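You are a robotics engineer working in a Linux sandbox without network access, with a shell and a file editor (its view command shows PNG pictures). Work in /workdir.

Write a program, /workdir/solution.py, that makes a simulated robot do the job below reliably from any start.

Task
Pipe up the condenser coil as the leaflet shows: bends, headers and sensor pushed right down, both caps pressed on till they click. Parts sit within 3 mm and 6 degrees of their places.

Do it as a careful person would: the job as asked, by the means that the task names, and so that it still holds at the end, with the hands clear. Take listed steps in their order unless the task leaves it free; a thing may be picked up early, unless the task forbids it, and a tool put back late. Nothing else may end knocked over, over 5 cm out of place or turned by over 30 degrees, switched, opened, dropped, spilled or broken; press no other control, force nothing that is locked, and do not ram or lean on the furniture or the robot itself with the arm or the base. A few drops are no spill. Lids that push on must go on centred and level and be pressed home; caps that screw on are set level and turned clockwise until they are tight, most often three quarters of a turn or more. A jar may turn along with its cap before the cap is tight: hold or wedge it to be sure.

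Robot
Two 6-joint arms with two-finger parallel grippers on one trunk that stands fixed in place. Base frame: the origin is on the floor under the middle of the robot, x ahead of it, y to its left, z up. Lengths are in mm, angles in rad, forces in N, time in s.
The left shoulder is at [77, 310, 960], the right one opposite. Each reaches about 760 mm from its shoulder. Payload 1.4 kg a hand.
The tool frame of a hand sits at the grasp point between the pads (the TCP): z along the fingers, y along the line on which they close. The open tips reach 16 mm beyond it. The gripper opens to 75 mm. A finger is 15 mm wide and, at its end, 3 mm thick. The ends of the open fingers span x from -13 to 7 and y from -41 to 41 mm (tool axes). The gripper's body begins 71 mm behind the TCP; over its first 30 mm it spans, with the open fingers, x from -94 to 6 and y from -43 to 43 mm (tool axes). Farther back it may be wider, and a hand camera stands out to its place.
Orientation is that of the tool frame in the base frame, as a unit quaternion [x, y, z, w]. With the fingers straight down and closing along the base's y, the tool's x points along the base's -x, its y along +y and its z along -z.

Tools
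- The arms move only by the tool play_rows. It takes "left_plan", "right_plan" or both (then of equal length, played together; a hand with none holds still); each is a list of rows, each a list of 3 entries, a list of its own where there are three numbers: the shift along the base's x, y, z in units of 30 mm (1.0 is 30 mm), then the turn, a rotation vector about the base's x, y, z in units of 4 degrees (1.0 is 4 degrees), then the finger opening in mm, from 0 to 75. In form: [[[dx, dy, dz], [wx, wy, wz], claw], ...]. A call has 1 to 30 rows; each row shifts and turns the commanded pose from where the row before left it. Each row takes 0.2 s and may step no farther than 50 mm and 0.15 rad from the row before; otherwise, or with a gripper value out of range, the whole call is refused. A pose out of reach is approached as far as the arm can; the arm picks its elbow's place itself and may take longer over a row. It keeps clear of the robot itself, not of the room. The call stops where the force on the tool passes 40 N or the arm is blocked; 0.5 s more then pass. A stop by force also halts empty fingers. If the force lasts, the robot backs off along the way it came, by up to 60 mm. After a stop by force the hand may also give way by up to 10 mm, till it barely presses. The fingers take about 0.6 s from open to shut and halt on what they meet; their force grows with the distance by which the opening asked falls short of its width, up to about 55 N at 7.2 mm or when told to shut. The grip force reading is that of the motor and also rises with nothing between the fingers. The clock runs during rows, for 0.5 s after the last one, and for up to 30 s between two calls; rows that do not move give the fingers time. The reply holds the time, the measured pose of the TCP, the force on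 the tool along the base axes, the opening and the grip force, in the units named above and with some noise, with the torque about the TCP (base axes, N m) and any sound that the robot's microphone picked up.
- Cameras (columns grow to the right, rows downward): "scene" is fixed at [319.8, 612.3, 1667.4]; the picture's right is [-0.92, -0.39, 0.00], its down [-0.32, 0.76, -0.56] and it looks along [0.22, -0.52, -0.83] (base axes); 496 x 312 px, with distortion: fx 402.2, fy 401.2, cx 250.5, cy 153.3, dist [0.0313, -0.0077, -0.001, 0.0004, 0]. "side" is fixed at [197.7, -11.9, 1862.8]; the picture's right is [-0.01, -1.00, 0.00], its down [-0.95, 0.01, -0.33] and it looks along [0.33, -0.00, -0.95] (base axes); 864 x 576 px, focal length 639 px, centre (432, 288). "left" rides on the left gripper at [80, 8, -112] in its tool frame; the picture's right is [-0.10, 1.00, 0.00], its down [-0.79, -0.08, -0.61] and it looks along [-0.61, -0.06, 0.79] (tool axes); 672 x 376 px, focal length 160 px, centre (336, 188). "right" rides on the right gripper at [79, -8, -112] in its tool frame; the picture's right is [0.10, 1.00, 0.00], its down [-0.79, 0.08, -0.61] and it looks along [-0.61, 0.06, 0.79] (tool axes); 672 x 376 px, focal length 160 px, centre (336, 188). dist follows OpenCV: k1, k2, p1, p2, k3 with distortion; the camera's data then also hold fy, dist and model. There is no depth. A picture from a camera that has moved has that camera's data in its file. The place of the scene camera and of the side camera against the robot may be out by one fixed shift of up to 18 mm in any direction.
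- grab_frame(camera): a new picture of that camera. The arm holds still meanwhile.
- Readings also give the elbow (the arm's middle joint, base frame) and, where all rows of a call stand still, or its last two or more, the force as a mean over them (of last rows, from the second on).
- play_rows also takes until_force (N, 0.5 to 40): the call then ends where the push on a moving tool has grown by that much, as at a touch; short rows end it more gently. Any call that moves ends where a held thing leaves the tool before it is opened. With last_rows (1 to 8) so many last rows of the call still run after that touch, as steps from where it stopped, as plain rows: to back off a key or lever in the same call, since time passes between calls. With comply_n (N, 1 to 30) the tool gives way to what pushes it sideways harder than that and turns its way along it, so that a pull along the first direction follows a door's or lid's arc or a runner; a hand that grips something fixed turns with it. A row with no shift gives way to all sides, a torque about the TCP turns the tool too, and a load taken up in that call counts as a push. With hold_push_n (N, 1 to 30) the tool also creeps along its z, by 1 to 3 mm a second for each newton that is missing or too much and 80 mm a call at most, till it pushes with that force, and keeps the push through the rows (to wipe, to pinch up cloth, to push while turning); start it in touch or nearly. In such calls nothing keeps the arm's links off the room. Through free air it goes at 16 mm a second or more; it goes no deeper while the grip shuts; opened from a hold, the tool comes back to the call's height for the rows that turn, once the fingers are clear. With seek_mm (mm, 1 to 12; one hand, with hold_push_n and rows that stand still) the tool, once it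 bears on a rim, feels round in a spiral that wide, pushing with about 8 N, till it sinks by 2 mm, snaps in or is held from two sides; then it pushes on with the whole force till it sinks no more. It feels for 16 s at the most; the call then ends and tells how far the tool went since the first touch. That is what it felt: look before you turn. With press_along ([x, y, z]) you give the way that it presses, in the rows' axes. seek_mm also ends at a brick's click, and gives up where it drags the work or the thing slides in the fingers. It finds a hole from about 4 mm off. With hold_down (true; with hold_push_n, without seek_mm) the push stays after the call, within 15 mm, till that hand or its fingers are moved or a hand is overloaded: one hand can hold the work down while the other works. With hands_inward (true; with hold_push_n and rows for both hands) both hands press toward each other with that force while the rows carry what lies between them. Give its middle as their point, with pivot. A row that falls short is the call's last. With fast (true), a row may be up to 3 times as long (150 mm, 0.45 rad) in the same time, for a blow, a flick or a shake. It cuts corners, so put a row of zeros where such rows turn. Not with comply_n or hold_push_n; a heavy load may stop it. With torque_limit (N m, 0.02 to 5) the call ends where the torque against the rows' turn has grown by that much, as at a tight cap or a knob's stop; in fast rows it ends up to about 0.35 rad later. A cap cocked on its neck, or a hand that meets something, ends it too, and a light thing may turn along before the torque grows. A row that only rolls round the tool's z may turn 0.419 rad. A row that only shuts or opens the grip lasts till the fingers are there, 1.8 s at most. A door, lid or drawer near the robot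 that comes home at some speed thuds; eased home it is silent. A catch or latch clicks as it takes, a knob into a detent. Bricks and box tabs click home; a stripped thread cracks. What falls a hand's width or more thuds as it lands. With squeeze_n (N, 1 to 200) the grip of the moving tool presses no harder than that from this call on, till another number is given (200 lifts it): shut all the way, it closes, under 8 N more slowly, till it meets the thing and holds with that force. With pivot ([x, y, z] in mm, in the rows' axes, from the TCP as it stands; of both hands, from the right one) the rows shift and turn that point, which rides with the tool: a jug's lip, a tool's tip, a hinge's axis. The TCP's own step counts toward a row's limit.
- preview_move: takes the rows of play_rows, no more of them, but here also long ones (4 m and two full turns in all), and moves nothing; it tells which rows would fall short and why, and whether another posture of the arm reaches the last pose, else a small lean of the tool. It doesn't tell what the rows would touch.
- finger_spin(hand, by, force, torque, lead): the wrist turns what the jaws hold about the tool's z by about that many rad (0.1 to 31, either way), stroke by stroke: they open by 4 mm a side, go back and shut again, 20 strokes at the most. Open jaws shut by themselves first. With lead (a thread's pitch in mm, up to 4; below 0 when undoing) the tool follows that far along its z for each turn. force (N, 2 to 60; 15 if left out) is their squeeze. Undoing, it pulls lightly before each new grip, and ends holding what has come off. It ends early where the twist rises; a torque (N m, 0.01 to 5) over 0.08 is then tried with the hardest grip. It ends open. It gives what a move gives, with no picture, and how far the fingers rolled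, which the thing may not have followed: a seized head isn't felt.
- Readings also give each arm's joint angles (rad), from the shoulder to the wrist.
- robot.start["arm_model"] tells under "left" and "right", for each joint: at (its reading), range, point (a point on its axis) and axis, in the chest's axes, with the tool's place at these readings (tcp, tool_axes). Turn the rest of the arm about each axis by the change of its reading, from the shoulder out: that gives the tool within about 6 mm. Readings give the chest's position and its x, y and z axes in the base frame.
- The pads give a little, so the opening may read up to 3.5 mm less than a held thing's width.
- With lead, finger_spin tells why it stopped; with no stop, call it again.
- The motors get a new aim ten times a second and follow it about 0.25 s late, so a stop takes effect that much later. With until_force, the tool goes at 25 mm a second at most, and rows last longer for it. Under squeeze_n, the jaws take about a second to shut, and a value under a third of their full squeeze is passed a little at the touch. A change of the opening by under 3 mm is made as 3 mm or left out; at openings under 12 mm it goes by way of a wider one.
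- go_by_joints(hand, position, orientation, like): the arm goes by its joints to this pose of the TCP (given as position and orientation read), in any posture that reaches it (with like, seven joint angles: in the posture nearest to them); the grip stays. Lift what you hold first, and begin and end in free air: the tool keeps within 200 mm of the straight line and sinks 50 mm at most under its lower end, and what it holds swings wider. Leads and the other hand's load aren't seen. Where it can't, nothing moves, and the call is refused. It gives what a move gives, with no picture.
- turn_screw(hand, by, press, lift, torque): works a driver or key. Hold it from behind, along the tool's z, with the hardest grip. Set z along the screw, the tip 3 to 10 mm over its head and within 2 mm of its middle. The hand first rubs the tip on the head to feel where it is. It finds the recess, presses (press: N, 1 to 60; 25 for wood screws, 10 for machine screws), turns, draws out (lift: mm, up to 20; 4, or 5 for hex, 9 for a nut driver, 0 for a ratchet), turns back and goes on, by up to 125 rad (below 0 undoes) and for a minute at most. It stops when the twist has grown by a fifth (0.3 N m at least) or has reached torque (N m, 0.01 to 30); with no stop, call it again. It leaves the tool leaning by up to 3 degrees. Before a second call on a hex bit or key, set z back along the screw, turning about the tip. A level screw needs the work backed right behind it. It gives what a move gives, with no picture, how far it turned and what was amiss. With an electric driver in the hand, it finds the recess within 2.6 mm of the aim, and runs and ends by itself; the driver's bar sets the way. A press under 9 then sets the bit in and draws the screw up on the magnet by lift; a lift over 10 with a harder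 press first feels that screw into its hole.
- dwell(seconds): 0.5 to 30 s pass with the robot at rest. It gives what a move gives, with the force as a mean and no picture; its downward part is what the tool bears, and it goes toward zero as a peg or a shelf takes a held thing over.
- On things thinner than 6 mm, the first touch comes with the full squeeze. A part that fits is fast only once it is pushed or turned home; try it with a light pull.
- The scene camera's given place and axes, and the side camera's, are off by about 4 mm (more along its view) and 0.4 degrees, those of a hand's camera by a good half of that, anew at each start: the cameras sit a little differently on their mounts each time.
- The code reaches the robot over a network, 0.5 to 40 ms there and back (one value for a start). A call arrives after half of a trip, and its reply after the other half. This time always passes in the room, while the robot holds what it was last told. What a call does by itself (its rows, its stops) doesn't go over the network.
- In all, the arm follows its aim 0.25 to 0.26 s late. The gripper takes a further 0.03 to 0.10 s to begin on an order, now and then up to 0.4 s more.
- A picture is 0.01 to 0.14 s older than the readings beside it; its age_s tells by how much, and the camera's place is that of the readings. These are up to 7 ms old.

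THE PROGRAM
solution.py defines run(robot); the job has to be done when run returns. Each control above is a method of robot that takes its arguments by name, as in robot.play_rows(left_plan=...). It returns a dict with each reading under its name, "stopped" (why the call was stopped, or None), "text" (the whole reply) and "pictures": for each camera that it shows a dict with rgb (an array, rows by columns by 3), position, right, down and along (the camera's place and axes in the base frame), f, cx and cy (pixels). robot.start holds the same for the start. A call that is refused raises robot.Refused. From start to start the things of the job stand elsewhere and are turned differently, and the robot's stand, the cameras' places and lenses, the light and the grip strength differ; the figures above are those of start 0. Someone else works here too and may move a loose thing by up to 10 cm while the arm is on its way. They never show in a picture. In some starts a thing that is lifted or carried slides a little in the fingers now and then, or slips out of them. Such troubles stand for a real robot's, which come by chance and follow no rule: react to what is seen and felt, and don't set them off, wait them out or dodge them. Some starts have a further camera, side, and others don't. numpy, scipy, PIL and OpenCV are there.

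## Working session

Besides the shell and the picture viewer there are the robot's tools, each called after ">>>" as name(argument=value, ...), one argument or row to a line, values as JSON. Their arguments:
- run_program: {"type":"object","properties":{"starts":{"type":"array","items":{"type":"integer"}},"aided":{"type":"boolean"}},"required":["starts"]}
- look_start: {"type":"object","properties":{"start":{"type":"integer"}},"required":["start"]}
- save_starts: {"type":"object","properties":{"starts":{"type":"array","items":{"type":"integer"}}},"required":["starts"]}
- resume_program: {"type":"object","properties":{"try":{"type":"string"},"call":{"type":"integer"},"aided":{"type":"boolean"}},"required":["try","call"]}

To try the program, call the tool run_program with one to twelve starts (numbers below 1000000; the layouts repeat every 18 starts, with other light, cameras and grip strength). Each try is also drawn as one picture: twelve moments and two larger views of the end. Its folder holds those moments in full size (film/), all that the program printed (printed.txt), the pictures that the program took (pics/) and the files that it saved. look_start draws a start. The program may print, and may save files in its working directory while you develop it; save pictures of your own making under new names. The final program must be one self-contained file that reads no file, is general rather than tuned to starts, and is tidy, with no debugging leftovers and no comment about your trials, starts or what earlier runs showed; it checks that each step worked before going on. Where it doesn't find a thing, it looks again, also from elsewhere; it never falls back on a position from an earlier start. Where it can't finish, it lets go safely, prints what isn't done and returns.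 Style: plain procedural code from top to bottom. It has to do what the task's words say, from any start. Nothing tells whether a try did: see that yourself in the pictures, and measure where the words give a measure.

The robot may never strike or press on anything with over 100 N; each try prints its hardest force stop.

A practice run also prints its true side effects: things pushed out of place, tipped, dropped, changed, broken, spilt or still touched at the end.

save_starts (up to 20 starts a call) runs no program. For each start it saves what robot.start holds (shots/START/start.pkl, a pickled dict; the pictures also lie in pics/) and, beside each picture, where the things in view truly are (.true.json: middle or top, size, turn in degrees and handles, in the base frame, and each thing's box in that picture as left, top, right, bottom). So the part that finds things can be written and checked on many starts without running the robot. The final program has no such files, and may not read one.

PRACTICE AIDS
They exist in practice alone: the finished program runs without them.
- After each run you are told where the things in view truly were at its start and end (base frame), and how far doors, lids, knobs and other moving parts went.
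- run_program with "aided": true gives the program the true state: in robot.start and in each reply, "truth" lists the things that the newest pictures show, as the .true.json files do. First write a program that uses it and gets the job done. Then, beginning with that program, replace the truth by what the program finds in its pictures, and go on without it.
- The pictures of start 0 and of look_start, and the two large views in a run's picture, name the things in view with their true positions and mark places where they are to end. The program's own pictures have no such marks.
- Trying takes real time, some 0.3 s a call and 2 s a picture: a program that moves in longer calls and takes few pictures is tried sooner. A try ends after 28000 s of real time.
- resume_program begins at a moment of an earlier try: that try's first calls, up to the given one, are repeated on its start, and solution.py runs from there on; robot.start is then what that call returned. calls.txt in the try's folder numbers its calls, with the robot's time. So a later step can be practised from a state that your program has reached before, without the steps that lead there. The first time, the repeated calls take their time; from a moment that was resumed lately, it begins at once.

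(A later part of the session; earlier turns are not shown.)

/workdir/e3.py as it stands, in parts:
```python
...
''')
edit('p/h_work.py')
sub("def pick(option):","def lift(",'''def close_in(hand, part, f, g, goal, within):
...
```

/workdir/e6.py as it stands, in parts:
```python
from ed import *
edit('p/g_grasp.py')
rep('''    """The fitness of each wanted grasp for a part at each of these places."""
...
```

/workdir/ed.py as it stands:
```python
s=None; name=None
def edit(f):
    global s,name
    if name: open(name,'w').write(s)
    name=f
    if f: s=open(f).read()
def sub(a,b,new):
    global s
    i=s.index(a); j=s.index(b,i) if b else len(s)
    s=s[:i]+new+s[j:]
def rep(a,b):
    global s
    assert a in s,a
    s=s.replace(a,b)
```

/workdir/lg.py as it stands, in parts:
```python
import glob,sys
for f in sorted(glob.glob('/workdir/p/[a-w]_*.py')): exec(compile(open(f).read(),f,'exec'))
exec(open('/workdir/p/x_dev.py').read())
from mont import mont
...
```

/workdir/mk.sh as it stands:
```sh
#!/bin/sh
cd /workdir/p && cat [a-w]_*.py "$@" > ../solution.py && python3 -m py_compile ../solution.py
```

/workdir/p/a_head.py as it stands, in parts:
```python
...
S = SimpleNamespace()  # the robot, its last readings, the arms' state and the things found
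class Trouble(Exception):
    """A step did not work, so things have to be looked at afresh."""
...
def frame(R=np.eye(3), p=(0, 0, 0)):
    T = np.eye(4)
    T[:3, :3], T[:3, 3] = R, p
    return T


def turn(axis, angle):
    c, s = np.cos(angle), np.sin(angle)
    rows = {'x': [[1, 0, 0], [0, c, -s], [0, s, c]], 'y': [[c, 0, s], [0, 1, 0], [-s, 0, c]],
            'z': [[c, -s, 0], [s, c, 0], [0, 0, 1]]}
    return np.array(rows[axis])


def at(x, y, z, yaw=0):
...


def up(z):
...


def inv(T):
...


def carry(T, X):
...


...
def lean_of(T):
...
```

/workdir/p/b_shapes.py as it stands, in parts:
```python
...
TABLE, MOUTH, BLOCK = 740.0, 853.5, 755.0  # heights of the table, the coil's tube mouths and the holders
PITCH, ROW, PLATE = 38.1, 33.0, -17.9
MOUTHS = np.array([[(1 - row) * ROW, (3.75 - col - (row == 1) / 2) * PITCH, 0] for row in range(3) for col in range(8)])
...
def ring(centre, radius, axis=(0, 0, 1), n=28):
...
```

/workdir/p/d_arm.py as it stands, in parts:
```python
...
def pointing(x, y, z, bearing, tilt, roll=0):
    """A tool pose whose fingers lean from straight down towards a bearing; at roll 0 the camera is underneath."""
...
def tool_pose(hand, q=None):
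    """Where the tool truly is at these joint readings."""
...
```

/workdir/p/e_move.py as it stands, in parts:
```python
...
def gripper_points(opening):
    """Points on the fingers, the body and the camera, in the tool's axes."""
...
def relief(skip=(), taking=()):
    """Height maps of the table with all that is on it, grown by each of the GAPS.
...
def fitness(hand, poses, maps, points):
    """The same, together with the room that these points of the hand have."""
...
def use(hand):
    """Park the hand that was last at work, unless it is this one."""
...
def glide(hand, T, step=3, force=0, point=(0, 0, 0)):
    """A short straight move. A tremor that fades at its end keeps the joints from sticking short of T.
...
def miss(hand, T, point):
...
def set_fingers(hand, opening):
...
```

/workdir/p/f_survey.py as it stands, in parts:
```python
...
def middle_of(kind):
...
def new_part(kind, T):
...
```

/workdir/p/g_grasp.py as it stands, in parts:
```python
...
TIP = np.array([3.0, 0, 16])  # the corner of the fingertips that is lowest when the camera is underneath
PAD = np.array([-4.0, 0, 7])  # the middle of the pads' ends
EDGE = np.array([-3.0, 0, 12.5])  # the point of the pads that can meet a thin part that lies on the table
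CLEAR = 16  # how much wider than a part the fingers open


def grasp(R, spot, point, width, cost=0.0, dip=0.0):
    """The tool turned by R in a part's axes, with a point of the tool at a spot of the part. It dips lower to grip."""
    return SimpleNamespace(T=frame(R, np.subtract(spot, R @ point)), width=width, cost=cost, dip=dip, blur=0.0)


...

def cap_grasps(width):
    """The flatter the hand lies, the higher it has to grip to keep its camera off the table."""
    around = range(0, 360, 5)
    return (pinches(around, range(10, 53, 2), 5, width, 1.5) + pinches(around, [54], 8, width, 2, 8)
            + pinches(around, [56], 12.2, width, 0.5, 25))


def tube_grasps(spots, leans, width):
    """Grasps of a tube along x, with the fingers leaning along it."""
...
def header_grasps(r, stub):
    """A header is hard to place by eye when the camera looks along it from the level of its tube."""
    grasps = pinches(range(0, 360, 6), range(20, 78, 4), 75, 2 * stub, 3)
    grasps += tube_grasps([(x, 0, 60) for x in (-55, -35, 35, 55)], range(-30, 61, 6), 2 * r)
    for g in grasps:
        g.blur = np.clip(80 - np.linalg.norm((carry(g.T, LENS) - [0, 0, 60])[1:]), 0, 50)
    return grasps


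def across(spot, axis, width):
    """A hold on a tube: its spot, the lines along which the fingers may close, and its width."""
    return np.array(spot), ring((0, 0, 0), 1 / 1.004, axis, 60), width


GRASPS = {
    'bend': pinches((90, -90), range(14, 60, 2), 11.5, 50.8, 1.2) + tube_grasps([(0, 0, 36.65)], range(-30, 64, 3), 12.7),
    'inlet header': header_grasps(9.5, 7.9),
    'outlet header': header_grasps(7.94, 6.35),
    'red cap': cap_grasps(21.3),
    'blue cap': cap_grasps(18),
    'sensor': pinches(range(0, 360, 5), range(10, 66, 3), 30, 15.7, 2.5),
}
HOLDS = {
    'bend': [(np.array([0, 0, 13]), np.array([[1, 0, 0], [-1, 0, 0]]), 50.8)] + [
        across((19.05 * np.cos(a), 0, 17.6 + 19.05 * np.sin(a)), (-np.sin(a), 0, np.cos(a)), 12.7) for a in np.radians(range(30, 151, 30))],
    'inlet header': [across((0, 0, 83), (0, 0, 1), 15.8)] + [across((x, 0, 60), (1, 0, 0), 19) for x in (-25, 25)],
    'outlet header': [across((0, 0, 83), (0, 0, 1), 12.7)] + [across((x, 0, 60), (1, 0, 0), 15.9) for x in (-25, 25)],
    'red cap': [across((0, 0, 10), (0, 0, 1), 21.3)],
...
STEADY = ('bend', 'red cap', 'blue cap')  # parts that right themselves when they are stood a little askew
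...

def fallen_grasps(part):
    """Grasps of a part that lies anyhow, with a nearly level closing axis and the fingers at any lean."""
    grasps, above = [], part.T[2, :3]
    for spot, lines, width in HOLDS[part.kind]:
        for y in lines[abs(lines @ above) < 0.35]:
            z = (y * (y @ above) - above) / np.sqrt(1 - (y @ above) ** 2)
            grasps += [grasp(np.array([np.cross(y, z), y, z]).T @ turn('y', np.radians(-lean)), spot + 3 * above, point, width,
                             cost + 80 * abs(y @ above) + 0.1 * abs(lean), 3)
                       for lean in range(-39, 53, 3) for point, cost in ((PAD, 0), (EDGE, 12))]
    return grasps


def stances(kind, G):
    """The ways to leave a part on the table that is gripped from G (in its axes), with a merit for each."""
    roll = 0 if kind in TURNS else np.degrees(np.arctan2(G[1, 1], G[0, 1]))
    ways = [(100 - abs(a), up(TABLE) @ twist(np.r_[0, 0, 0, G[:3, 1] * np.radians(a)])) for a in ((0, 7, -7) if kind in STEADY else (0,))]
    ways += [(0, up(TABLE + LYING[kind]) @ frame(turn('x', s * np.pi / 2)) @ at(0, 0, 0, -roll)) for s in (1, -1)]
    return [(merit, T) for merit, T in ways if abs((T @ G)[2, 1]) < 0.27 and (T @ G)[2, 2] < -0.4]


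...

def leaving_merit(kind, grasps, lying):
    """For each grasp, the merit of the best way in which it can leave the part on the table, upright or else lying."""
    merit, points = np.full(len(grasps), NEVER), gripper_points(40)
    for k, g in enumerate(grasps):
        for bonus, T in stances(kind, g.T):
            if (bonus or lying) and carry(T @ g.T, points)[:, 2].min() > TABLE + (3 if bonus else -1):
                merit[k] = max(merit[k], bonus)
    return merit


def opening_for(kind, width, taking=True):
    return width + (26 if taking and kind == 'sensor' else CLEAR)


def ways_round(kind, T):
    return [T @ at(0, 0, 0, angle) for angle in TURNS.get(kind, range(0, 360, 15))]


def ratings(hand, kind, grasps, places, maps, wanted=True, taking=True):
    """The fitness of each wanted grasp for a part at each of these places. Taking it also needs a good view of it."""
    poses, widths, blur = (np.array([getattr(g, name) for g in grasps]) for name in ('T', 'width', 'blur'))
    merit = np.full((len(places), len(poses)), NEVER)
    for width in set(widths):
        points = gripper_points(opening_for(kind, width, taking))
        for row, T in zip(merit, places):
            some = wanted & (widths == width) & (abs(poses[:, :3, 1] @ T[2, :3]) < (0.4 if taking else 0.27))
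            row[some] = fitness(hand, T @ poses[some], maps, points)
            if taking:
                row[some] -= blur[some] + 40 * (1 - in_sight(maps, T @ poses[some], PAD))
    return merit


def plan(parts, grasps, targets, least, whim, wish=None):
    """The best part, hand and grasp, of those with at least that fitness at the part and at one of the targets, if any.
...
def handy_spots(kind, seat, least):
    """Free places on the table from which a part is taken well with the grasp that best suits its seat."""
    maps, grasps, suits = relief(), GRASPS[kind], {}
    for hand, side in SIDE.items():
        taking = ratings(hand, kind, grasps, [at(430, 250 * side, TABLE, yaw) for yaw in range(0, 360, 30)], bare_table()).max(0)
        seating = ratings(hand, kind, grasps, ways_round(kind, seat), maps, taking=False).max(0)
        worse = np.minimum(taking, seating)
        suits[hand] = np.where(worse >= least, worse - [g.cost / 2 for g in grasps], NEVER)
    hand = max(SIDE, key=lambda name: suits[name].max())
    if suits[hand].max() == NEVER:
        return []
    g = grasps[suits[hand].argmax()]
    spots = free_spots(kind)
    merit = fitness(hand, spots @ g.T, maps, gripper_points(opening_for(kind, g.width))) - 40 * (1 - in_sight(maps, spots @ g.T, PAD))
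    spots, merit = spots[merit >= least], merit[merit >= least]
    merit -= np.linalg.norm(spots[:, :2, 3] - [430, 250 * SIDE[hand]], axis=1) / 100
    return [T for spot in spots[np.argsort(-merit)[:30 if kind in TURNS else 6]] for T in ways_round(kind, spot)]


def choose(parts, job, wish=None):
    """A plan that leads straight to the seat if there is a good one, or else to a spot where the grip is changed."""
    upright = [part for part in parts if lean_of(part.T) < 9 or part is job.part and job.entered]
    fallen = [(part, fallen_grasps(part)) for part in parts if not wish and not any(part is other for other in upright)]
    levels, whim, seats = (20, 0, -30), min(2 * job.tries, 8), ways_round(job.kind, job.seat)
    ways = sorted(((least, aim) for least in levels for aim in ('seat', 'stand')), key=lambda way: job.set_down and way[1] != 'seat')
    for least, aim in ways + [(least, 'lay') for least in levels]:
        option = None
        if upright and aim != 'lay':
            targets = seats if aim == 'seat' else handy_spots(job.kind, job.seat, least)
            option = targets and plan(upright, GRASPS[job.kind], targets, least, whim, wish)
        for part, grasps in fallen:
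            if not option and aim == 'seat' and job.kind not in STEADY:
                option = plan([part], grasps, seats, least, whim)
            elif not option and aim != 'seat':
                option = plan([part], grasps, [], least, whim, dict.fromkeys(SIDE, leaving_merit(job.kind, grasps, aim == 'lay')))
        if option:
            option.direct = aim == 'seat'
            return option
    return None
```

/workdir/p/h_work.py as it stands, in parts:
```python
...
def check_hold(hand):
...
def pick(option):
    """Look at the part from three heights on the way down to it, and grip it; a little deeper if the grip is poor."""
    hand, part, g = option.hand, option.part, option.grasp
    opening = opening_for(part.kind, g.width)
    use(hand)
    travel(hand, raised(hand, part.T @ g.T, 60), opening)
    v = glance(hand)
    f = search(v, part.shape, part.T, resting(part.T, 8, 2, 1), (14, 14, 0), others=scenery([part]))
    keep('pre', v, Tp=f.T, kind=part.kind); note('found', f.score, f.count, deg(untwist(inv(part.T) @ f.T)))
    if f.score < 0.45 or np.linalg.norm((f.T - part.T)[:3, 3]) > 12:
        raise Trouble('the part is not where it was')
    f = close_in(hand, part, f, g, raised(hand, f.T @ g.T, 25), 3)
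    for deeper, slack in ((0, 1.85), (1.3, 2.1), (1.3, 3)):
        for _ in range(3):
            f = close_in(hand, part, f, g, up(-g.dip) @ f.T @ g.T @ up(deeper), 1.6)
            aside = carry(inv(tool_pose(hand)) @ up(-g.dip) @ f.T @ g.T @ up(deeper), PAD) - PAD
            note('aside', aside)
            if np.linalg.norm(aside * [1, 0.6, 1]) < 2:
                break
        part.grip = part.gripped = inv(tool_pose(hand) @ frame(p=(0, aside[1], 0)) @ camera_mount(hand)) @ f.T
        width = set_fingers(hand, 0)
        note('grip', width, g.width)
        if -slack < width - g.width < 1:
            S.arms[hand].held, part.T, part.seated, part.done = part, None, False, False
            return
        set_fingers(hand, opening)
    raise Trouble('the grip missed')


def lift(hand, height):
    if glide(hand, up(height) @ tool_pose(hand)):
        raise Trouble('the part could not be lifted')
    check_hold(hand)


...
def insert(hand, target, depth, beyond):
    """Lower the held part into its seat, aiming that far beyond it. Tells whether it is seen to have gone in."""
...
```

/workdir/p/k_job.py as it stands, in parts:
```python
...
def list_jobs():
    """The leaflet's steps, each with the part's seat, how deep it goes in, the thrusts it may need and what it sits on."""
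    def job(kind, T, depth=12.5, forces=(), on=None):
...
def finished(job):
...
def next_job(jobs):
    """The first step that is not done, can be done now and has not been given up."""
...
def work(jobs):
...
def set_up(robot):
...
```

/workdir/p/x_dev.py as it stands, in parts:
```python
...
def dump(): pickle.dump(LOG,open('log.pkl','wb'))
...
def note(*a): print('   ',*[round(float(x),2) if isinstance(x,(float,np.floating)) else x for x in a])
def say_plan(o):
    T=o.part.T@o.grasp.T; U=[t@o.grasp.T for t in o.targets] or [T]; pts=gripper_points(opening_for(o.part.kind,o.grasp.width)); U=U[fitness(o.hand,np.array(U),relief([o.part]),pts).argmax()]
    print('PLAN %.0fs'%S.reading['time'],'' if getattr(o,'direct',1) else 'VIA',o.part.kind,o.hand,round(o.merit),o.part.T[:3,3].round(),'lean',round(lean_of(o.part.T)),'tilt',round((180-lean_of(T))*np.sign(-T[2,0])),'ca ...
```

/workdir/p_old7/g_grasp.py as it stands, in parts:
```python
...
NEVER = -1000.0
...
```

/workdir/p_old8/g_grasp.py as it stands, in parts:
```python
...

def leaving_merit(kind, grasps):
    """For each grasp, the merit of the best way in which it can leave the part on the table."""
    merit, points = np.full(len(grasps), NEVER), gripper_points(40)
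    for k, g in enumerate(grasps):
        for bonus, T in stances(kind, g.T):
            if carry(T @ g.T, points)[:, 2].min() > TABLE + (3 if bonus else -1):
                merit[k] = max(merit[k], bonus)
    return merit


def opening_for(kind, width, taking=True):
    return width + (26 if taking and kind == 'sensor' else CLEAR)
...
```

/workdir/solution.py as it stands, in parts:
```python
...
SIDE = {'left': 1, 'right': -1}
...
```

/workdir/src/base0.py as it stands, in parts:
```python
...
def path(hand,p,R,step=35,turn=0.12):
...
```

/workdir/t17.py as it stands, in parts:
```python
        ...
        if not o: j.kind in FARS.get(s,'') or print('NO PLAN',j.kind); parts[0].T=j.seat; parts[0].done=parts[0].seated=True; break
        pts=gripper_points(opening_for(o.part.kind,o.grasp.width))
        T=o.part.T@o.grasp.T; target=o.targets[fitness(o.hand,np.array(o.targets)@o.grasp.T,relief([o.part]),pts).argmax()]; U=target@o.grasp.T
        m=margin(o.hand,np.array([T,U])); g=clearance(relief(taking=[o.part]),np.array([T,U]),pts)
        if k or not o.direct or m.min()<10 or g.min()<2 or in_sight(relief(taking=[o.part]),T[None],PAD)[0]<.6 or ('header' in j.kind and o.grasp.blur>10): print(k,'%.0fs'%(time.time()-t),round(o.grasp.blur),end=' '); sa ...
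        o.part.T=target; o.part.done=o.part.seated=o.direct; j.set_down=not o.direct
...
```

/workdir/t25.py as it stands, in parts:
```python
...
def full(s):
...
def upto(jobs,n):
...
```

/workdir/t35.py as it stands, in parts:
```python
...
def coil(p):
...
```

```bash
cd /workdir; grep -h "grip " runs/028_*/notes.txt | tr '\n' ';'; cat > /tmp/e.py <<'EOF'
import sys; sys.path.insert(0,'/workdir')
from ed import *
edit('p/g_grasp.py')
sub('def grasp(','def cap_grasps','''def grasp(R, spot, point, width, cost=0.0, dip=0.0, clear=CLEAR):
    """The tool turned by R in a part's axes, with a point of the tool at a spot of the part. It dips lower to grip."""
    return SimpleNamespace(T=frame(R, np.subtract(spot, R @ point)), width=width, opening=width + clear, cost=cost, dip=dip, blur=0.0)


def pinches(bearings, tilts, height, width, past=0.0, cost=0.0, clear=CLEAR):
    """Grasps of something upright, with a level closing axis and the fingertips at that height, that far past its middle."""
    return [grasp(pointing(0, 0, 0, b, t)[:3, :3], carry(at(0, 0, height, b), (past, 0, 0)), TIP, width,
                  cost + 0.2 * abs(t - 35), clear=clear) for b in bearings for t in tilts]


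''')
rep("ring((0, 0, 0), 1 / 1.004, axis, 60)","ring((0, 0, 0), 1 / 1.004, axis, 40)")
rep("""    'bend': pinches((90, -90), range(14, 60, 2), 11.5, 50.8, 1.2) + tube_grasps([(0, 0, 36.65)], range(-30, 64, 3), 12.7),
""","""    'bend': (pinches((90, -90), [*range(14, 54, 2), *range(54, 59)], 11.5, 50.8, 1.2) + pinches((90, -90), [56], 12.3, 50.8, 1.2, 4)
             + tube_grasps([(0, 0, 36.65)], range(-30, 64, 3), 12.7)),
""")
rep("30, 15.7, 2.5),","30, 15.7, 2.5, clear=26),")
sub("    'bend': [(np.array([0, 0, 13])","    'inlet header': [across","""    'bend': ([(np.array([0, 0, 13]), np.array([[1, 0, 0], [-1, 0, 0]]), 50.8)]
             + [across((19.05 * np.cos(a), 0, 17.6 + 19.05 * np.sin(a)), (-np.sin(a), 0, np.cos(a)), 12.7) for a in np.radians(range(0, 181, 15))]
             + [across((x, 0, z), (0, 0, 1), 12.7) for x in (-19.05, 19.05) for z in (6, 12)]),
""")
sub('def fallen_grasps','def stances','''def fallen_grasps(part):
    """Grasps of a part that lies anyhow, with a nearly level closing axis, the fingers at any lean, open wide or barely."""
    grasps, above = [], part.T[2, :3]
    for spot, lines, width in HOLDS[part.kind]:
        for y in lines[abs(lines @ above) < 0.35]:
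            z = (y * (y @ above) - above) / np.sqrt(1 - (y @ above) ** 2)
            cost = 80 * abs(y @ above) + 0.3 * np.linalg.norm(np.cross(y, spot - middle_of(part.kind)))
            grasps += [grasp(np.array([np.cross(y, z), y, z]).T @ turn('y', np.radians(-lean)), spot + 3 * above, point, width,
                             cost + more + 0.1 * abs(lean), 3, clear)
                       for lean in range(-40, 53, 4) for point, clear, more in ((PAD, CLEAR, 0), (EDGE, CLEAR, 12), (EDGE, 6, 25))]
    return grasps


''')
sub('def opening_for','def ways_round','')
sub("    poses, widths, blur =","            row[some] = fitness","""    poses, blur = (np.array([getattr(g, name) for g in grasps]) for name in ('T', 'blur'))
    openings = np.array([g.opening if taking else g.width + CLEAR for g in grasps])
    merit = np.full((len(places), len(poses)), NEVER)
    for opening in set(openings):
        points = gripper_points(opening)
        for row, T in zip(merit, places):
            some = wanted & (openings == opening) & (abs(poses[:, :3, 1] @ T[2, :3]) < (0.4 if taking else 0.27))
""")
rep("gripper_points(opening_for(kind, g.width))","gripper_points(g.opening)")
edit('p/h_work.py')
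rep("""    opening = opening_for(part.kind, g.width)
""","")
rep("part.T @ g.T, 60), opening)","part.T @ g.T, 60), g.opening)")
rep("        set_fingers(hand, opening)\n    raise","        set_fingers(hand, g.opening)\n    raise")
rep("g.width < 1:","g.width < 1.5:")
edit('p/x_dev.py')
rep("opening_for(o.part.kind,o.grasp.width)","o.grasp.opening")
rep("o.grasp.width,'margin'","o.grasp.width,o.grasp.opening,'margin'")
edit('t17.py')
rep("opening_for(o.part.kind,o.grasp.width)","o.grasp.opening")
edit(None)
EOF
python3 /tmp/e.py
cat > t48.py <<'EOF'
# random bends lying flat on the coil plate: is there a grasp?
from t25 import *
import lg
lg.print=lambda *a,**k: builtins.print(*a,**k)
print=builtins.print
s=int(sys.argv[1]); rng=np.random.default_rng(s)
line=np.vstack([[[x,0,z] for x in (-19.05,19.05) for z in np.arange(6,18,3)],[[19.05*np.cos(a),0,17.6+19.05*np.sin(a)] for a in np.radians(range(0,181,10))]])
for trial in range(int(sys.argv[2])):
    jobs=full(s); S.reading['time']=0; n=int(rng.integers(0,7)); upto(jobs,n); job=jobs[n]
    part=[p for p in S.parts if p.kind=='bend' and not p.done][0]
    used=[j.seat for j in jobs[:n]]
    while True:
        T=S.coil@at(rng.uniform(-45,45),rng.uniform(-160,160),PLATE+6.3,rng.uniform(0,360))@frame(turn('x',np.pi/2))@up(-22)
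        P=carry(inv(S.coil)@T,line)
        if np.linalg.norm(P[:,None,:2]-MOUTHS[:,:2],axis=2).min()>14 and abs(P[:,0]).max()<55 and all(np.linalg.norm((U-T@up(22))[:2,3])>32 for U in used): break
    if trial==0 and s==3: T=S.coil@at(1.5+0,54.8-0,0)@inv(at(0,0,0)); T=None
    if T is None: continue
    part.T=T; t=time.time(); o=choose([part],job)
    print(n,carry(inv(S.coil)@T,[0,0,22]).round(),'feet to %.0f'%np.degrees(np.arctan2(*-T[1::-1,2])),'%.0fs'%(time.time()-t),end=' ')
    say_plan(o) if o else print('NONE')
EOF
(timeout 570 python3 t48.py 3 14 > /tmp/a1.txt 2>&1 & timeout 570 python3 t48.py 12 14 > /tmp/a2.txt 2>&1; wait); cat /tmp/a1.txt /tmp/a2.txt | cut -c1-190
```

```text
    grip 49.2 50.8;    grip 11.8 12.7;    grip 53.0 50.8;    grip 49.6 50.8;    grip 49.4 50.8;    grip 49.6 50.8;    grip 49.2 50.8;    grip 14.8 15.7;    grip 49.1 50.8;    grip 49.1 50.8;    grip 14.8 15.7;    grip 49.3 50.8;    grip 49.3 50.8;    grip 14.8 15.7;0 [ 31. -84. -12.] feet to -29 8s NONE
5 [-34. -82. -12.] feet to -52 8s NONE
2 [ -7.  43. -12.] feet to 4 8s NONE
3 [-40. 143. -12.] feet to 12 9s NONE
0 [ 35. -90. -12.] feet to 146 9s NONE
1 [ -40. -123.  -12.] feet to 11 9s NONE
3 [-40. -85. -12.] feet to -6 9s NONE
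6 [ 29. -12. -12.] feet to 37 9s NONE
6 [-30. 146. -12.] feet to -169 8s PLAN 0s VIA bend left -28 [612. 128. 842.] lean 90 tilt 40 cant 0 12.7 18.7 margin [51. 51.] gap [0. 0.] sight 1.0
5 [  30. -128.  -12.] feet to 111 10s NONE
5 [ 34.  -8. -12.] feet to 179 10s NONE
1 [ 37. -44. -12.] feet to -133 13s NONE
2 [-36.  -5. -12.] feet to -5 10s NONE
4 [  5. 130. -12.] feet to -168 7s PLAN 0s VIA bend left -25 [585. 171. 842.] lean 90 tilt 28 cant 0 12.7 18.7 margin [43. 43.] gap [0. 0.] sight 1.0
1 [ -34. -125.  -12.] feet to -19 8s PLAN 0s VIA bend right -80 [588. -87. 842.] lean 90 tilt 18 cant 9 12.7 18.7 margin [14. 14.] gap [0. 0.] sight 1.0
3 [ 37.  30. -12.] feet to 180 8s NONE
6 [-26.  28. -12.] feet to -176 8s NONE
6 [   1. -145.  -12.] feet to 162 7s PLAN 0s VIA bend right -29 [581. -92. 842.] lean 90 tilt 28 cant 0 12.7 18.7 margin [29. 29.] gap [0. 0.] sight 1.0
6 [ 40.  -5. -12.] feet to -171 8s NONE
6 [ 38.  -8. -12.] feet to -163 8s NONE
6 [   7. -155.  -12.] feet to 137 7s PLAN 0s VIA bend right -24 [592. -93. 842.] lean 90 tilt 37 cant 9 12.7 28.7 margin [42. 42.] gap [0. 0.] sight 1.0
3 [-30.  28. -12.] feet to 136 7s PLAN 0s VIA bend left -44 [555.  89. 842.] lean 90 tilt 49 cant 9 12.7 18.7 margin [60. 60.] gap [0. 0.] sight 1.0
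4 [ -11. -145.  -12.] feet to 8 8s PLAN 0s VIA bend right -26 [612. -96. 842.] lean 90 tilt 32 cant 0 12.7 18.7 margin [34. 34.] gap [0. 0.] sight 1.0
3 [  6. -24. -12.] feet to -135 10s NONE
5 [  -3. -137.  -12.] feet to -78 10s PLAN 0s VIA bend right -101 [ 602. -112.  842.] lean 90 tilt 37 cant -9 12.7 18.7 margin [8. 8.] gap [0. 0.] sight 1.0
5 [ -33. -116.  -12.] feet to -69 11s NONE
4 [  3. 118. -12.] feet to 89 9s NONE
```

```bash
cd /workdir; grep -n "GAPS\|least_gap\|clearance(" p/[a-w]_*.py | cut -c1-200
```

```text
p/e_move.py:4:GAPS = (0, 2, 4, 6, 8, 12)
p/e_move.py:28:    """Height maps of the table with all that is on it, grown by each of the GAPS.
p/e_move.py:36:    return [np.maximum(grown(firm, gap), grown(wary, 3 * gap)) for gap in GAPS]
p/e_move.py:52:def least_gap(maps, W):
p/e_move.py:53:    """For each row of points, the widest of the GAPS that they keep, or -5 if they touch."""
p/e_move.py:56:    for gap, heights in zip(GAPS, maps):
p/e_move.py:61:def clearance(maps, poses, points):
p/e_move.py:63:    return np.concatenate([least_gap(maps, points @ some[:, :3, :3].transpose(0, 2, 1) + some[:, None, :3, 3])
p/e_move.py:70:    return np.mean([np.interp(clearance(maps, poses, line), [-5, 0, 4], [0, 0.7, 1]) for line in lines], 0)
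p/e_move.py:84:    merit[ok] += np.interp(clearance(maps, poses[ok], points), [-5, 0, 2, 4, 8], [NEVER, -25, 0, 15, 22])
p/e_move.py:117:        gaps = np.minimum(clearance(maps, fine, points), clearance(maps, up(-8) @ fine, points) + 6)
p/f_survey.py:47:            travel(hand, options[clearance(relief(), up(-15) @ options, gripper_points(75)).argmax()], 75)
p/f_survey.py:57:    safe = [np.maximum(heights, grown(height_map(more, 0), gap)) for heights, gap in zip(maps, GAPS)]
p/g_grasp.py:92:    return [np.full(CELLS, TABLE + gap, np.float32) for gap in GAPS]
p/g_grasp.py:147:    return spots[clearance(relief(), spots, around) == GAPS[-1]] @ stance
p/i_rake.py:42:            room = clearance(maps, goal[None], rim)[0]
```

```bash
cd /workdir; cat > t49.py <<'EOF'
# random bends lying flat on the coil plate: how low can the fingertips get with a gap of 0?
from t25 import *
print=builtins.print
s=int(sys.argv[1]); rng=np.random.default_rng(s)
line=np.vstack([[[x,0,z] for x in (-19.05,19.05) for z in np.arange(6,18,3)],[[19.05*np.cos(a),0,17.6+19.05*np.sin(a)] for a in np.radians(range(0,181,10))]])
for trial in range(int(sys.argv[2])):
    jobs=full(s); S.reading['time']=0; n=int(rng.integers(0,7)); upto(jobs,n); job=jobs[n]
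    part=[p for p in S.parts if p.kind=='bend' and not p.done][0]
    used=[j.seat for j in jobs[:n]]
    while True:
        T=S.coil@at(rng.uniform(-45,45),rng.uniform(-160,160),PLATE+6.3,rng.uniform(0,360))@frame(turn('x',np.pi/2))@up(-22)
        P=carry(inv(S.coil)@T,line)
        if np.linalg.norm(P[:,None,:2]-MOUTHS[:,:2],axis=2).min()>14 and abs(P[:,0]).max()<55 and all(np.linalg.norm((U-T@up(22))[:2,3])>32 for U in used): break
    part.T=T; G=[g for g in fallen_grasps(part) if g.opening-g.width<7]; maps=relief([part]); out=[]
    for wide in (0,1):
      poses=T@np.array([g.T for g in G if (g.width>40)==wide]).reshape(-1,4,4); row=[]
      for z in (0,2,4,6,8,10):
        pts=gripper_points((50.8 if wide else 12.7)+5)
        ok=np.any([fitness(h,up(z)@poses,maps,pts)>-12 for h in SIDE],0) if len(poses) else np.zeros(0)
        row.append(int(ok.sum()))
      out.append(row)
    print(n,carry(inv(S.coil)@T,[0,0,22]).round(),'feet to %.0f'%np.degrees(np.arctan2(*-T[1::-1,2])),out)
EOF
(timeout 570 python3 t49.py 3 14 > /tmp/a1.txt 2>&1 & timeout 570 python3 t49.py 12 14 > /tmp/a2.txt 2>&1; wait); cat /tmp/a1.txt /tmp/a2.txt | cut -c1-190
```

```text
5 [ -2.  12. -12.] feet to 9 [[0, 0, 0, 0, 0, 1], [0, 0, 0, 0, 0, 0]]
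0 [ 31. -84. -12.] feet to -29 [[0, 0, 0, 0, 0, 0], [0, 0, 0, 0, 0, 0]]
5 [-34. -82. -12.] feet to -52 [[0, 0, 0, 4, 9, 30], [0, 0, 0, 0, 0, 0]]
2 [ -7.  43. -12.] feet to 4 [[0, 0, 2, 8, 10, 17], [0, 0, 0, 0, 0, 0]]
3 [-40. 143. -12.] feet to 12 [[10, 10, 11, 19, 32, 98], [0, 0, 0, 0, 0, 0]]
0 [ 35. -90. -12.] feet to 146 [[0, 0, 0, 0, 0, 2], [0, 0, 0, 0, 0, 0]]
1 [ -40. -123.  -12.] feet to 11 [[20, 24, 34, 42, 54, 131], [0, 0, 0, 0, 0, 0]]
3 [-40. -85. -12.] feet to -6 [[0, 0, 1, 3, 12, 65], [0, 0, 0, 0, 0, 0]]
6 [ 29. -12. -12.] feet to 37 [[0, 0, 0, 0, 0, 0], [0, 0, 0, 0, 0, 0]]
6 [-30. 146. -12.] feet to -169 [[38, 53, 59, 66, 73, 95], [0, 0, 0, 0, 0, 0]]
5 [  30. -128.  -12.] feet to 111 [[0, 0, 0, 0, 1, 2], [0, 0, 0, 0, 0, 0]]
5 [ 34.  -8. -12.] feet to 179 [[0, 0, 1, 1, 2, 7], [0, 0, 0, 0, 0, 0]]
1 [ 37. -44. -12.] feet to -133 [[0, 0, 0, 0, 0, 1], [0, 0, 0, 0, 0, 0]]
2 [-36.  -5. -12.] feet to -5 [[0, 0, 0, 0, 2, 14], [0, 0, 0, 0, 0, 0]]
4 [  5. 130. -12.] feet to -168 [[138, 187, 229, 248, 270, 286], [1, 3, 7, 8, 8, 8]]
1 [ -34. -125.  -12.] feet to -19 [[7, 12, 18, 25, 29, 103], [0, 0, 0, 0, 3, 7]]
3 [ 37.  30. -12.] feet to 180 [[0, 0, 0, 0, 4, 14], [0, 0, 0, 0, 0, 0]]
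6 [-26.  28. -12.] feet to -176 [[0, 0, 0, 0, 3, 42], [0, 0, 0, 0, 0, 0]]
6 [   1. -145.  -12.] feet to 162 [[30, 46, 48, 51, 68, 92], [0, 0, 0, 0, 0, 0]]
6 [ 40.  -5. -12.] feet to -171 [[3, 3, 10, 20, 38, 58], [0, 0, 0, 0, 0, 0]]
6 [ 38.  -8. -12.] feet to -163 [[0, 0, 0, 0, 0, 3], [0, 0, 0, 0, 0, 0]]
6 [   7. -155.  -12.] feet to 137 [[171, 252, 269, 277, 291, 317], [0, 0, 0, 0, 0, 0]]
3 [-30.  28. -12.] feet to 136 [[15, 18, 28, 37, 49, 78], [0, 0, 0, 0, 2, 5]]
4 [ -11. -145.  -12.] feet to 8 [[195, 263, 277, 287, 319, 366], [0, 0, 0, 0, 0, 0]]
3 [  6. -24. -12.] feet to -135 [[0, 0, 0, 1, 5, 22], [0, 0, 0, 0, 0, 0]]
5 [  -3. -137.  -12.] feet to -78 [[12, 20, 22, 30, 51, 120], [0, 0, 0, 0, 0, 0]]
5 [ -33. -116.  -12.] feet to -69 [[0, 0, 0, 2, 18, 125], [0, 0, 0, 0, 0, 0]]
4 [  3. 118. -12.] feet to 89 [[0, 0, 0, 0, 3, 36], [0, 0, 0, 0, 0, 0]]
```

```bash
cd /workdir; cat > /tmp/e.py <<'EOF'
import sys; sys.path.insert(0,'/workdir')
from ed import *
edit('p/g_grasp.py')
sub('def grasp(','def pinches','''def grasp(R, spot, point, width, cost=0.0, clear=CLEAR, dip=0.0, flaw=0.0):
    """The tool turned by R in a part's axes, with a point of the tool at a spot of the part. It dips lower to grip."""
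    return SimpleNamespace(T=frame(R, np.subtract(spot, R @ point)), width=width, opening=width + clear, cost=cost, dip=dip, flaw=flaw)


''')
rep("cost + 0.2 * abs(t - 35), clear=clear)","cost + 0.2 * abs(t - 35), clear)")
rep("g.blur =","g.flaw =")
sub('def fallen_grasps','def stances','''def fallen_grasps(part):
    """Grasps of a part that lies anyhow, with a nearly level closing axis and the fingers at any lean.

    Where there is little room, the fingers barely open, and find the last of the way down by themselves.
    """
    grasps, above = [], part.T[2, :3]
    manners = (PAD, CLEAR, 3, 0), (EDGE, CLEAR, 3, 8), (EDGE, 6, 3, 14), (EDGE, 5, 7, 30), (EDGE, 5, 11, 50)
    for spot, lines, width in HOLDS[part.kind]:
        for y in lines[abs(lines @ above) < 0.35]:
            z = (y * (y @ above) - above) / np.sqrt(1 - (y @ above) ** 2)
            cost = 80 * abs(y @ above) + 0.3 * np.linalg.norm(np.cross(y, spot - middle_of(part.kind)))
            for lean in range(-40, 53, 4):
                R = np.array([np.cross(y, z), y, z]).T @ turn('y', np.radians(-lean))
                grasps += [grasp(R, spot + dip * above, point, width, cost + 0.1 * abs(lean), clear, dip, flaw)
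                           for point, clear, dip, flaw in manners]
    return grasps


''')
sub('def leaving_merit','def ways_round','''def leaving_merit(kind, grasps):
    """For each grasp, the merit of the best way in which it can leave the part on the table: above 0 if that is upright."""
    merit, points = np.full(len(grasps), NEVER), gripper_points(40)
    for k, g in enumerate(grasps):
        for bonus, T in stances(kind, g.T):
            if carry(T @ g.T, points)[:, 2].min() > TABLE + (3 if bonus else -1):
                merit[k] = max(merit[k], bonus)
    return merit


''')
rep("poses, blur = (np.array([getattr(g, name) for g in grasps]) for name in ('T', 'blur'))","poses, flaws = np.array([g.T for g in grasps]), np.array([g.flaw for g in grasps])")
rep("blur[some]","flaws[some]")
sub('def choose',None,'''def choose(parts, job, wish=None):
    """A plan that leads straight to the seat if there is a good one, or else to a spot where the grip is changed."""
    upright = [part for part in parts if lean_of(part.T) < 9 or part is job.part and job.entered]
    fallen = [(part, fallen_grasps(part)) for part in parts if not wish and not any(part is other for other in upright)]
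    leaving, whim, seats = {}, min(2 * job.tries, 8), ways_round(job.kind, job.seat)
    for least, aim in sorted(CHOICES, key=lambda choice: job.set_down * choice[1]):
        option = None
        if upright and aim != LAY:
            targets = seats if aim == SEAT else handy_spots(job.kind, job.seat, least)
            option = targets and plan(upright, GRASPS[job.kind], targets, least, whim, wish)
        for k, (part, grasps) in enumerate(fallen):
            if not option and aim == SEAT and job.kind not in STEADY:
                option = plan([part], grasps, seats, least, whim)
            elif not option and aim != SEAT:
                leaving[k] = leaving[k] if k in leaving else leaving_merit(job.kind, grasps)
                merit = np.where((leaving[k] > 0) | (aim == LAY), leaving[k], NEVER)
                option = plan([part], grasps, [], least, whim, dict.fromkeys(SIDE, merit))
        if option:
            option.direct = aim == SEAT
            return option
    return None


''')
rep("""CLEAR = 16  # how much wider than a part the fingers open
""","""CLEAR = 16  # how much wider than a part the fingers open
SEAT, STAND, LAY = range(3)  # what is done with a part that is taken
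CHOICES = [(20, SEAT), (20, STAND), (0, SEAT), (0, STAND), (20, LAY), (0, LAY), (-30, SEAT), (-30, STAND), (-30, LAY),
           (-60, LAY), (-100, LAY)]  # in order of liking, each with the least fitness that it needs
""")
edit('p/h_work.py')
rep("""    if glide(hand, up(height) @ tool_pose(hand)):
        raise Trouble('the part could not be lifted')
    check_hold(hand)
""","""    T = up(height) @ tool_pose(hand)
    if glide(hand, T):
        raise Trouble('the part could not be lifted')
    check_hold(hand)
    note('lifted', miss(hand, T, PAD))
""")
edit('t17.py')
rep("grasp.blur","grasp.flaw")
edit(None)
EOF
python3 /tmp/e.py; cat > p/x11.py <<'EOF'
x_quiet=1
def resumed(robot,done,only=None):
    jobs=[]
    try:
        grab=robot.grab_frame; start=dict(robot.start); start['pictures']={}
        for c in ('scene','side','left','right'):
            try: start['pictures'][c]=grab(camera=c)['pictures'][c]
            except Exception: pass
        class Wrap:
            def __getattr__(self,n): return start if n=='start' else getattr(robot,n)
            def grab_frame(self,**k):
                r=grab(**k); S.truth=r.get('truth'); return r
        set_up(Wrap()); every=list_jobs()
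        for k in done:
            j=every[k]; j.part=new_part(j.kind,j.seat); j.part.seated=j.part.done=j.entered=True
        jobs+=[j for k,j in enumerate(every) if only is None or k in only or k in done]; S.upset=next_job(jobs)
        work(jobs)
        use(None)
    finally:
        dump(); print('done',''.join(str(int(finished(j))) for j in jobs),S.reading['time'])
EOF
echo "def run(robot): resumed(robot,[0,1],[2])" > p/x11a.py; ./mk.sh x_dev.py x11.py x11a.py; (timeout 570 python3 t48.py 3 10 > /tmp/a1.txt 2>&1 & timeout 570 python3 t48.py 12 10 > /tmp/a2.txt 2>&1; wait); cat /tmp/a1.txt /tmp/a2.txt | cut -c1-190
```

```text
0 [ 31. -84. -12.] feet to -29 4s NONE
5 [-34. -82. -12.] feet to -52 4s NONE
2 [ -7.  43. -12.] feet to 4 4s PLAN 0s VIA bend left -112 [679.  30. 842.] lean 90 tilt 48 cant 0 12.7 17.7 margin [29. 29.] gap [0. 0.] sight 1.0
3 [-40. 143. -12.] feet to 12 4s PLAN 0s VIA bend left -131 [646. 133. 842.] lean 90 tilt 29 cant -9 12.7 17.7 margin [16. 16.] gap [0. 0.] sight 1.0
0 [ 35. -90. -12.] feet to 146 4s NONE
1 [ -40. -123.  -12.] feet to 11 3s PLAN 0s VIA bend right 31 [ 646. -132.  842.] lean 90 tilt 40 cant 0 12.7 17.7 margin [62. 62.] gap [0. 0.] sight 1.0
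3 [-40. -85. -12.] feet to -6 4s PLAN 0s VIA bend right -78 [ 646. -101.  842.] lean 90 tilt 33 cant -9 12.7 17.7 margin [20. 20.] gap [0. 0.] sight 1.0
6 [ 29. -12. -12.] feet to 37 4s NONE
6 [-30. 146. -12.] feet to -169 3s PLAN 0s VIA bend left -47 [612. 128. 842.] lean 90 tilt 40 cant 0 12.7 18.7 margin [51. 51.] gap [0. 0.] sight 1.0
4 [  5. 130. -12.] feet to -168 4s PLAN 0s VIA bend left -44 [585. 171. 842.] lean 90 tilt 28 cant 0 12.7 18.7 margin [43. 43.] gap [0. 0.] sight 1.0
1 [ -34. -125.  -12.] feet to -19 4s PLAN 0s VIA bend right -69 [588. -87. 842.] lean 90 tilt 18 cant 9 12.7 18.7 margin [14. 14.] gap [0. 0.] sight 1.0
3 [ 37.  30. -12.] feet to 180 4s PLAN 0s VIA bend left -116 [616.  76. 842.] lean 90 tilt 44 cant 0 12.7 17.7 margin [46. 46.] gap [0. 0.] sight 1.0
6 [-26.  28. -12.] feet to -176 4s PLAN 0s VIA bend left -116 [553.  73. 842.] lean 90 tilt 44 cant 0 12.7 17.7 margin [48. 48.] gap [0. 0.] sight 1.0
6 [   1. -145.  -12.] feet to 162 3s PLAN 0s VIA bend right -48 [581. -92. 842.] lean 90 tilt 28 cant 0 12.7 18.7 margin [29. 29.] gap [0. 0.] sight 1.0
6 [ 40.  -5. -12.] feet to -171 4s PLAN 0s VIA bend left -116 [619.  38. 842.] lean 90 tilt 44 cant 0 12.7 17.7 margin [34. 34.] gap [0. 0.] sight 1.0
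6 [ 38.  -8. -12.] feet to -163 4s NONE
6 [   7. -155.  -12.] feet to 137 3s PLAN 0s VIA bend right -43 [592. -93. 842.] lean 90 tilt 28 cant 0 12.7 28.7 margin [17. 17.] gap [0. 0.] sight 1.0
3 [-30.  28. -12.] feet to 136 4s PLAN 0s VIA bend left -63 [555.  89. 842.] lean 90 tilt 49 cant 9 12.7 18.7 margin [60. 60.] gap [0. 0.] sight 1.0
4 [ -11. -145.  -12.] feet to 8 3s PLAN 0s VIA bend right 7 [612. -96. 842.] lean 90 tilt 40 cant 18 12.7 17.7 margin [68. 68.] gap [0. 0.] sight 1.0
```

>>> resume_program(
  try="029_start219",
  call=134,
  aided=true,
)

```text
start 219: the program ran to its end; ended at 807 s after 199 calls; force stops 0; side effects: none; picture: runs/032_start219/film.png
truly, at the start (base frame, mm): copper coil bend middle [482.0, 182.0, 761.0], turned 100.0 degrees; copper coil bend middle [482.0, 87.0, 766.0], turned 3.0 degrees; copper coil bend middle [485.0, 46.0, 766.0], turned 3.0 degrees; copper coil bend middle [487.0, 4.0, 766.0], turned 3.0 degrees; copper coil bend middle [490.0, -38.0, 766.0], turned 3.0 degrees; copper coil bend middle [492.0, -80.0, 766.0], turned 3.0 degrees; copper coil bend middle [495.0, -122.0, 766.0], turned 3.0 degrees; copper coil bend middle [497.0, -164.0, 766.0], turned 3.0 degrees; copper coil bend middle [500.0, -206.0, 766.0], turned 3.0 degrees; copper coil bend middle [502.0, -248.0, 766.0], turned 3.0 degrees; inlet header middle [708.0, 255.0, 793.0], turned -20.0 degrees; outlet header middle [683.0, -265.0, 793.0], turned 9.0 degrees; yellow coil sensor middle [486.0, -394.0, 767.0], turned -92.0 degrees; red header cap middle [561.0, 242.0, 749.0], turned -120.0 degrees; blue header cap middle [765.0, -412.0, 749.0], turned -10.0 degrees; bend holder block middle [491.0, -59.0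, 747.0], turned -87.0 degrees
truly, at the end (base frame, mm): copper coil bend middle [688.0, 86.0, 862.0], turned -90.0 degrees; copper coil bend middle [657.0, -104.0, 841.0], turned -18.0 degrees; copper coil bend middle [485.0, 46.0, 766.0], turned 3.0 degrees; copper coil bend middle [487.0, 4.0, 766.0], turned 3.0 degrees; copper coil bend middle [490.0, -38.0, 766.0], turned 3.0 degrees; copper coil bend middle [492.0, -80.0, 766.0], turned 3.0 degrees; copper coil bend middle [495.0, -122.0, 766.0], turned 3.0 degrees; copper coil bend middle [688.0, -66.0, 862.0], turned -90.0 degrees; copper coil bend middle [500.0, -206.0, 766.0], turned 3.0 degrees; copper coil bend middle [502.0, -248.0, 766.0], turned 3.0 degrees; inlet header middle [708.0, 255.0, 793.0], turned -20.0 degrees; outlet header middle [683.0, -265.0, 793.0], turned 9.0 degrees; yellow coil sensor middle [486.0, -394.0, 767.0], turned -92.0 degrees; red header cap middle [561.0, 242.0, 749.0], turned -120.0 degrees; blue header cap middle [765.0, -412.0, 749.0], turned -10.0 degrees; sensor holder block middle [620.0, -345.0, 747.0], turned -90.0 degrees
bend: the part is out of reach 536.0 []
bend: the part is out of reach 682.9 []
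bend: the part is out of reach 797.6 []
done 110 807.1
```

```bash
cd /workdir; cut -c1-200 runs/032_start219/notes.txt
```

```text
    doubtful sensor 0.65 0.56 [ 473.33 -392.43  741.26]
    doubtful red cap 0.66 0.59 [549.74 243.78 741.15]
    survey [('bend', 1), ('red cap', 1)] inl 0.44 0.67 out 0.61 0.87 ben 0.56 0.76 ben 0.56 0.80 ben 0.55 0.77 ben 0.54 0.77 ben 0.53 0.73 ben 0.53 0.84 ben 0.50 0.84 blu 0.90 1.00 sen 0.67 0.75
    maybe bend 0.76 [646.45 -95.04 844.06]
    stray bend 0.73 244 [ 638.41 -123.47  842.19] [ 0.    1.   -0.01] flat 0.75 257
    maybe red cap 0.75 [558.02  34.99 827.47]
    stray red cap 0.09 32 [557.4    8.92 834.65] [ 0.    1.   -0.03] flat 0.08 27
    maybe red cap 0.72 [552.01 247.41 744.8 ]
    stray red cap 0.8 396 [551.17 243.57 739.02] [ 0. -0.  1.] flat 0.78 384
bend: the part is out of reach 536.0 []
    doubtful red cap 0.66 0.6 [550.07 243.58 740.79]
    survey [('bend', 1), ('red cap', 1)] inl 0.43 0.66 out 0.62 0.88 ben 0.57 0.83 ben 0.56 0.82 ben 0.55 0.85 ben 0.55 0.80 ben 0.55 0.83 ben 0.55 0.79 ben 0.52 0.83 blu 0.89 0.98 sen 0.67 0.77
    maybe bend 0.76 [646.8  -96.42 844.24]
    stray bend 0.78 258 [ 638.66 -123.27  842.13] [ 0.01  1.   -0.01] flat 0.74 252
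    maybe red cap 0.75 [557.99  26.99 830.97]
    stray red cap 0.09 34 [559.36   3.82 834.7 ] [0.01 0.99 0.13] flat 0.1 38
    maybe red cap 0.72 [549.07 243.49 753.51]
    stray red cap 0.65 318 [551.26 243.77 739.01] [0.01 0.01 1.  ] flat 0.67 329
bend: the part is out of reach 682.9 []
    survey [('bend', 1)] inl 0.46 0.77 out 0.62 0.86 ben 0.59 0.82 ben 0.58 0.82 ben 0.58 0.80 ben 0.57 0.82 ben 0.57 0.86 ben 0.56 0.79 ben 0.53 0.83 red 0.75 0.70 blu 0.90 0.98 sen 0.68 0.78
    maybe bend 0.77 [647.04 -96.15 844.06]
    stray bend 0.76 247 [ 638.69 -123.17  842.27] [-0.01 -1.   -0.02] flat 0.7 237
bend: the part is out of reach 797.6 []
done 110 807.1
```

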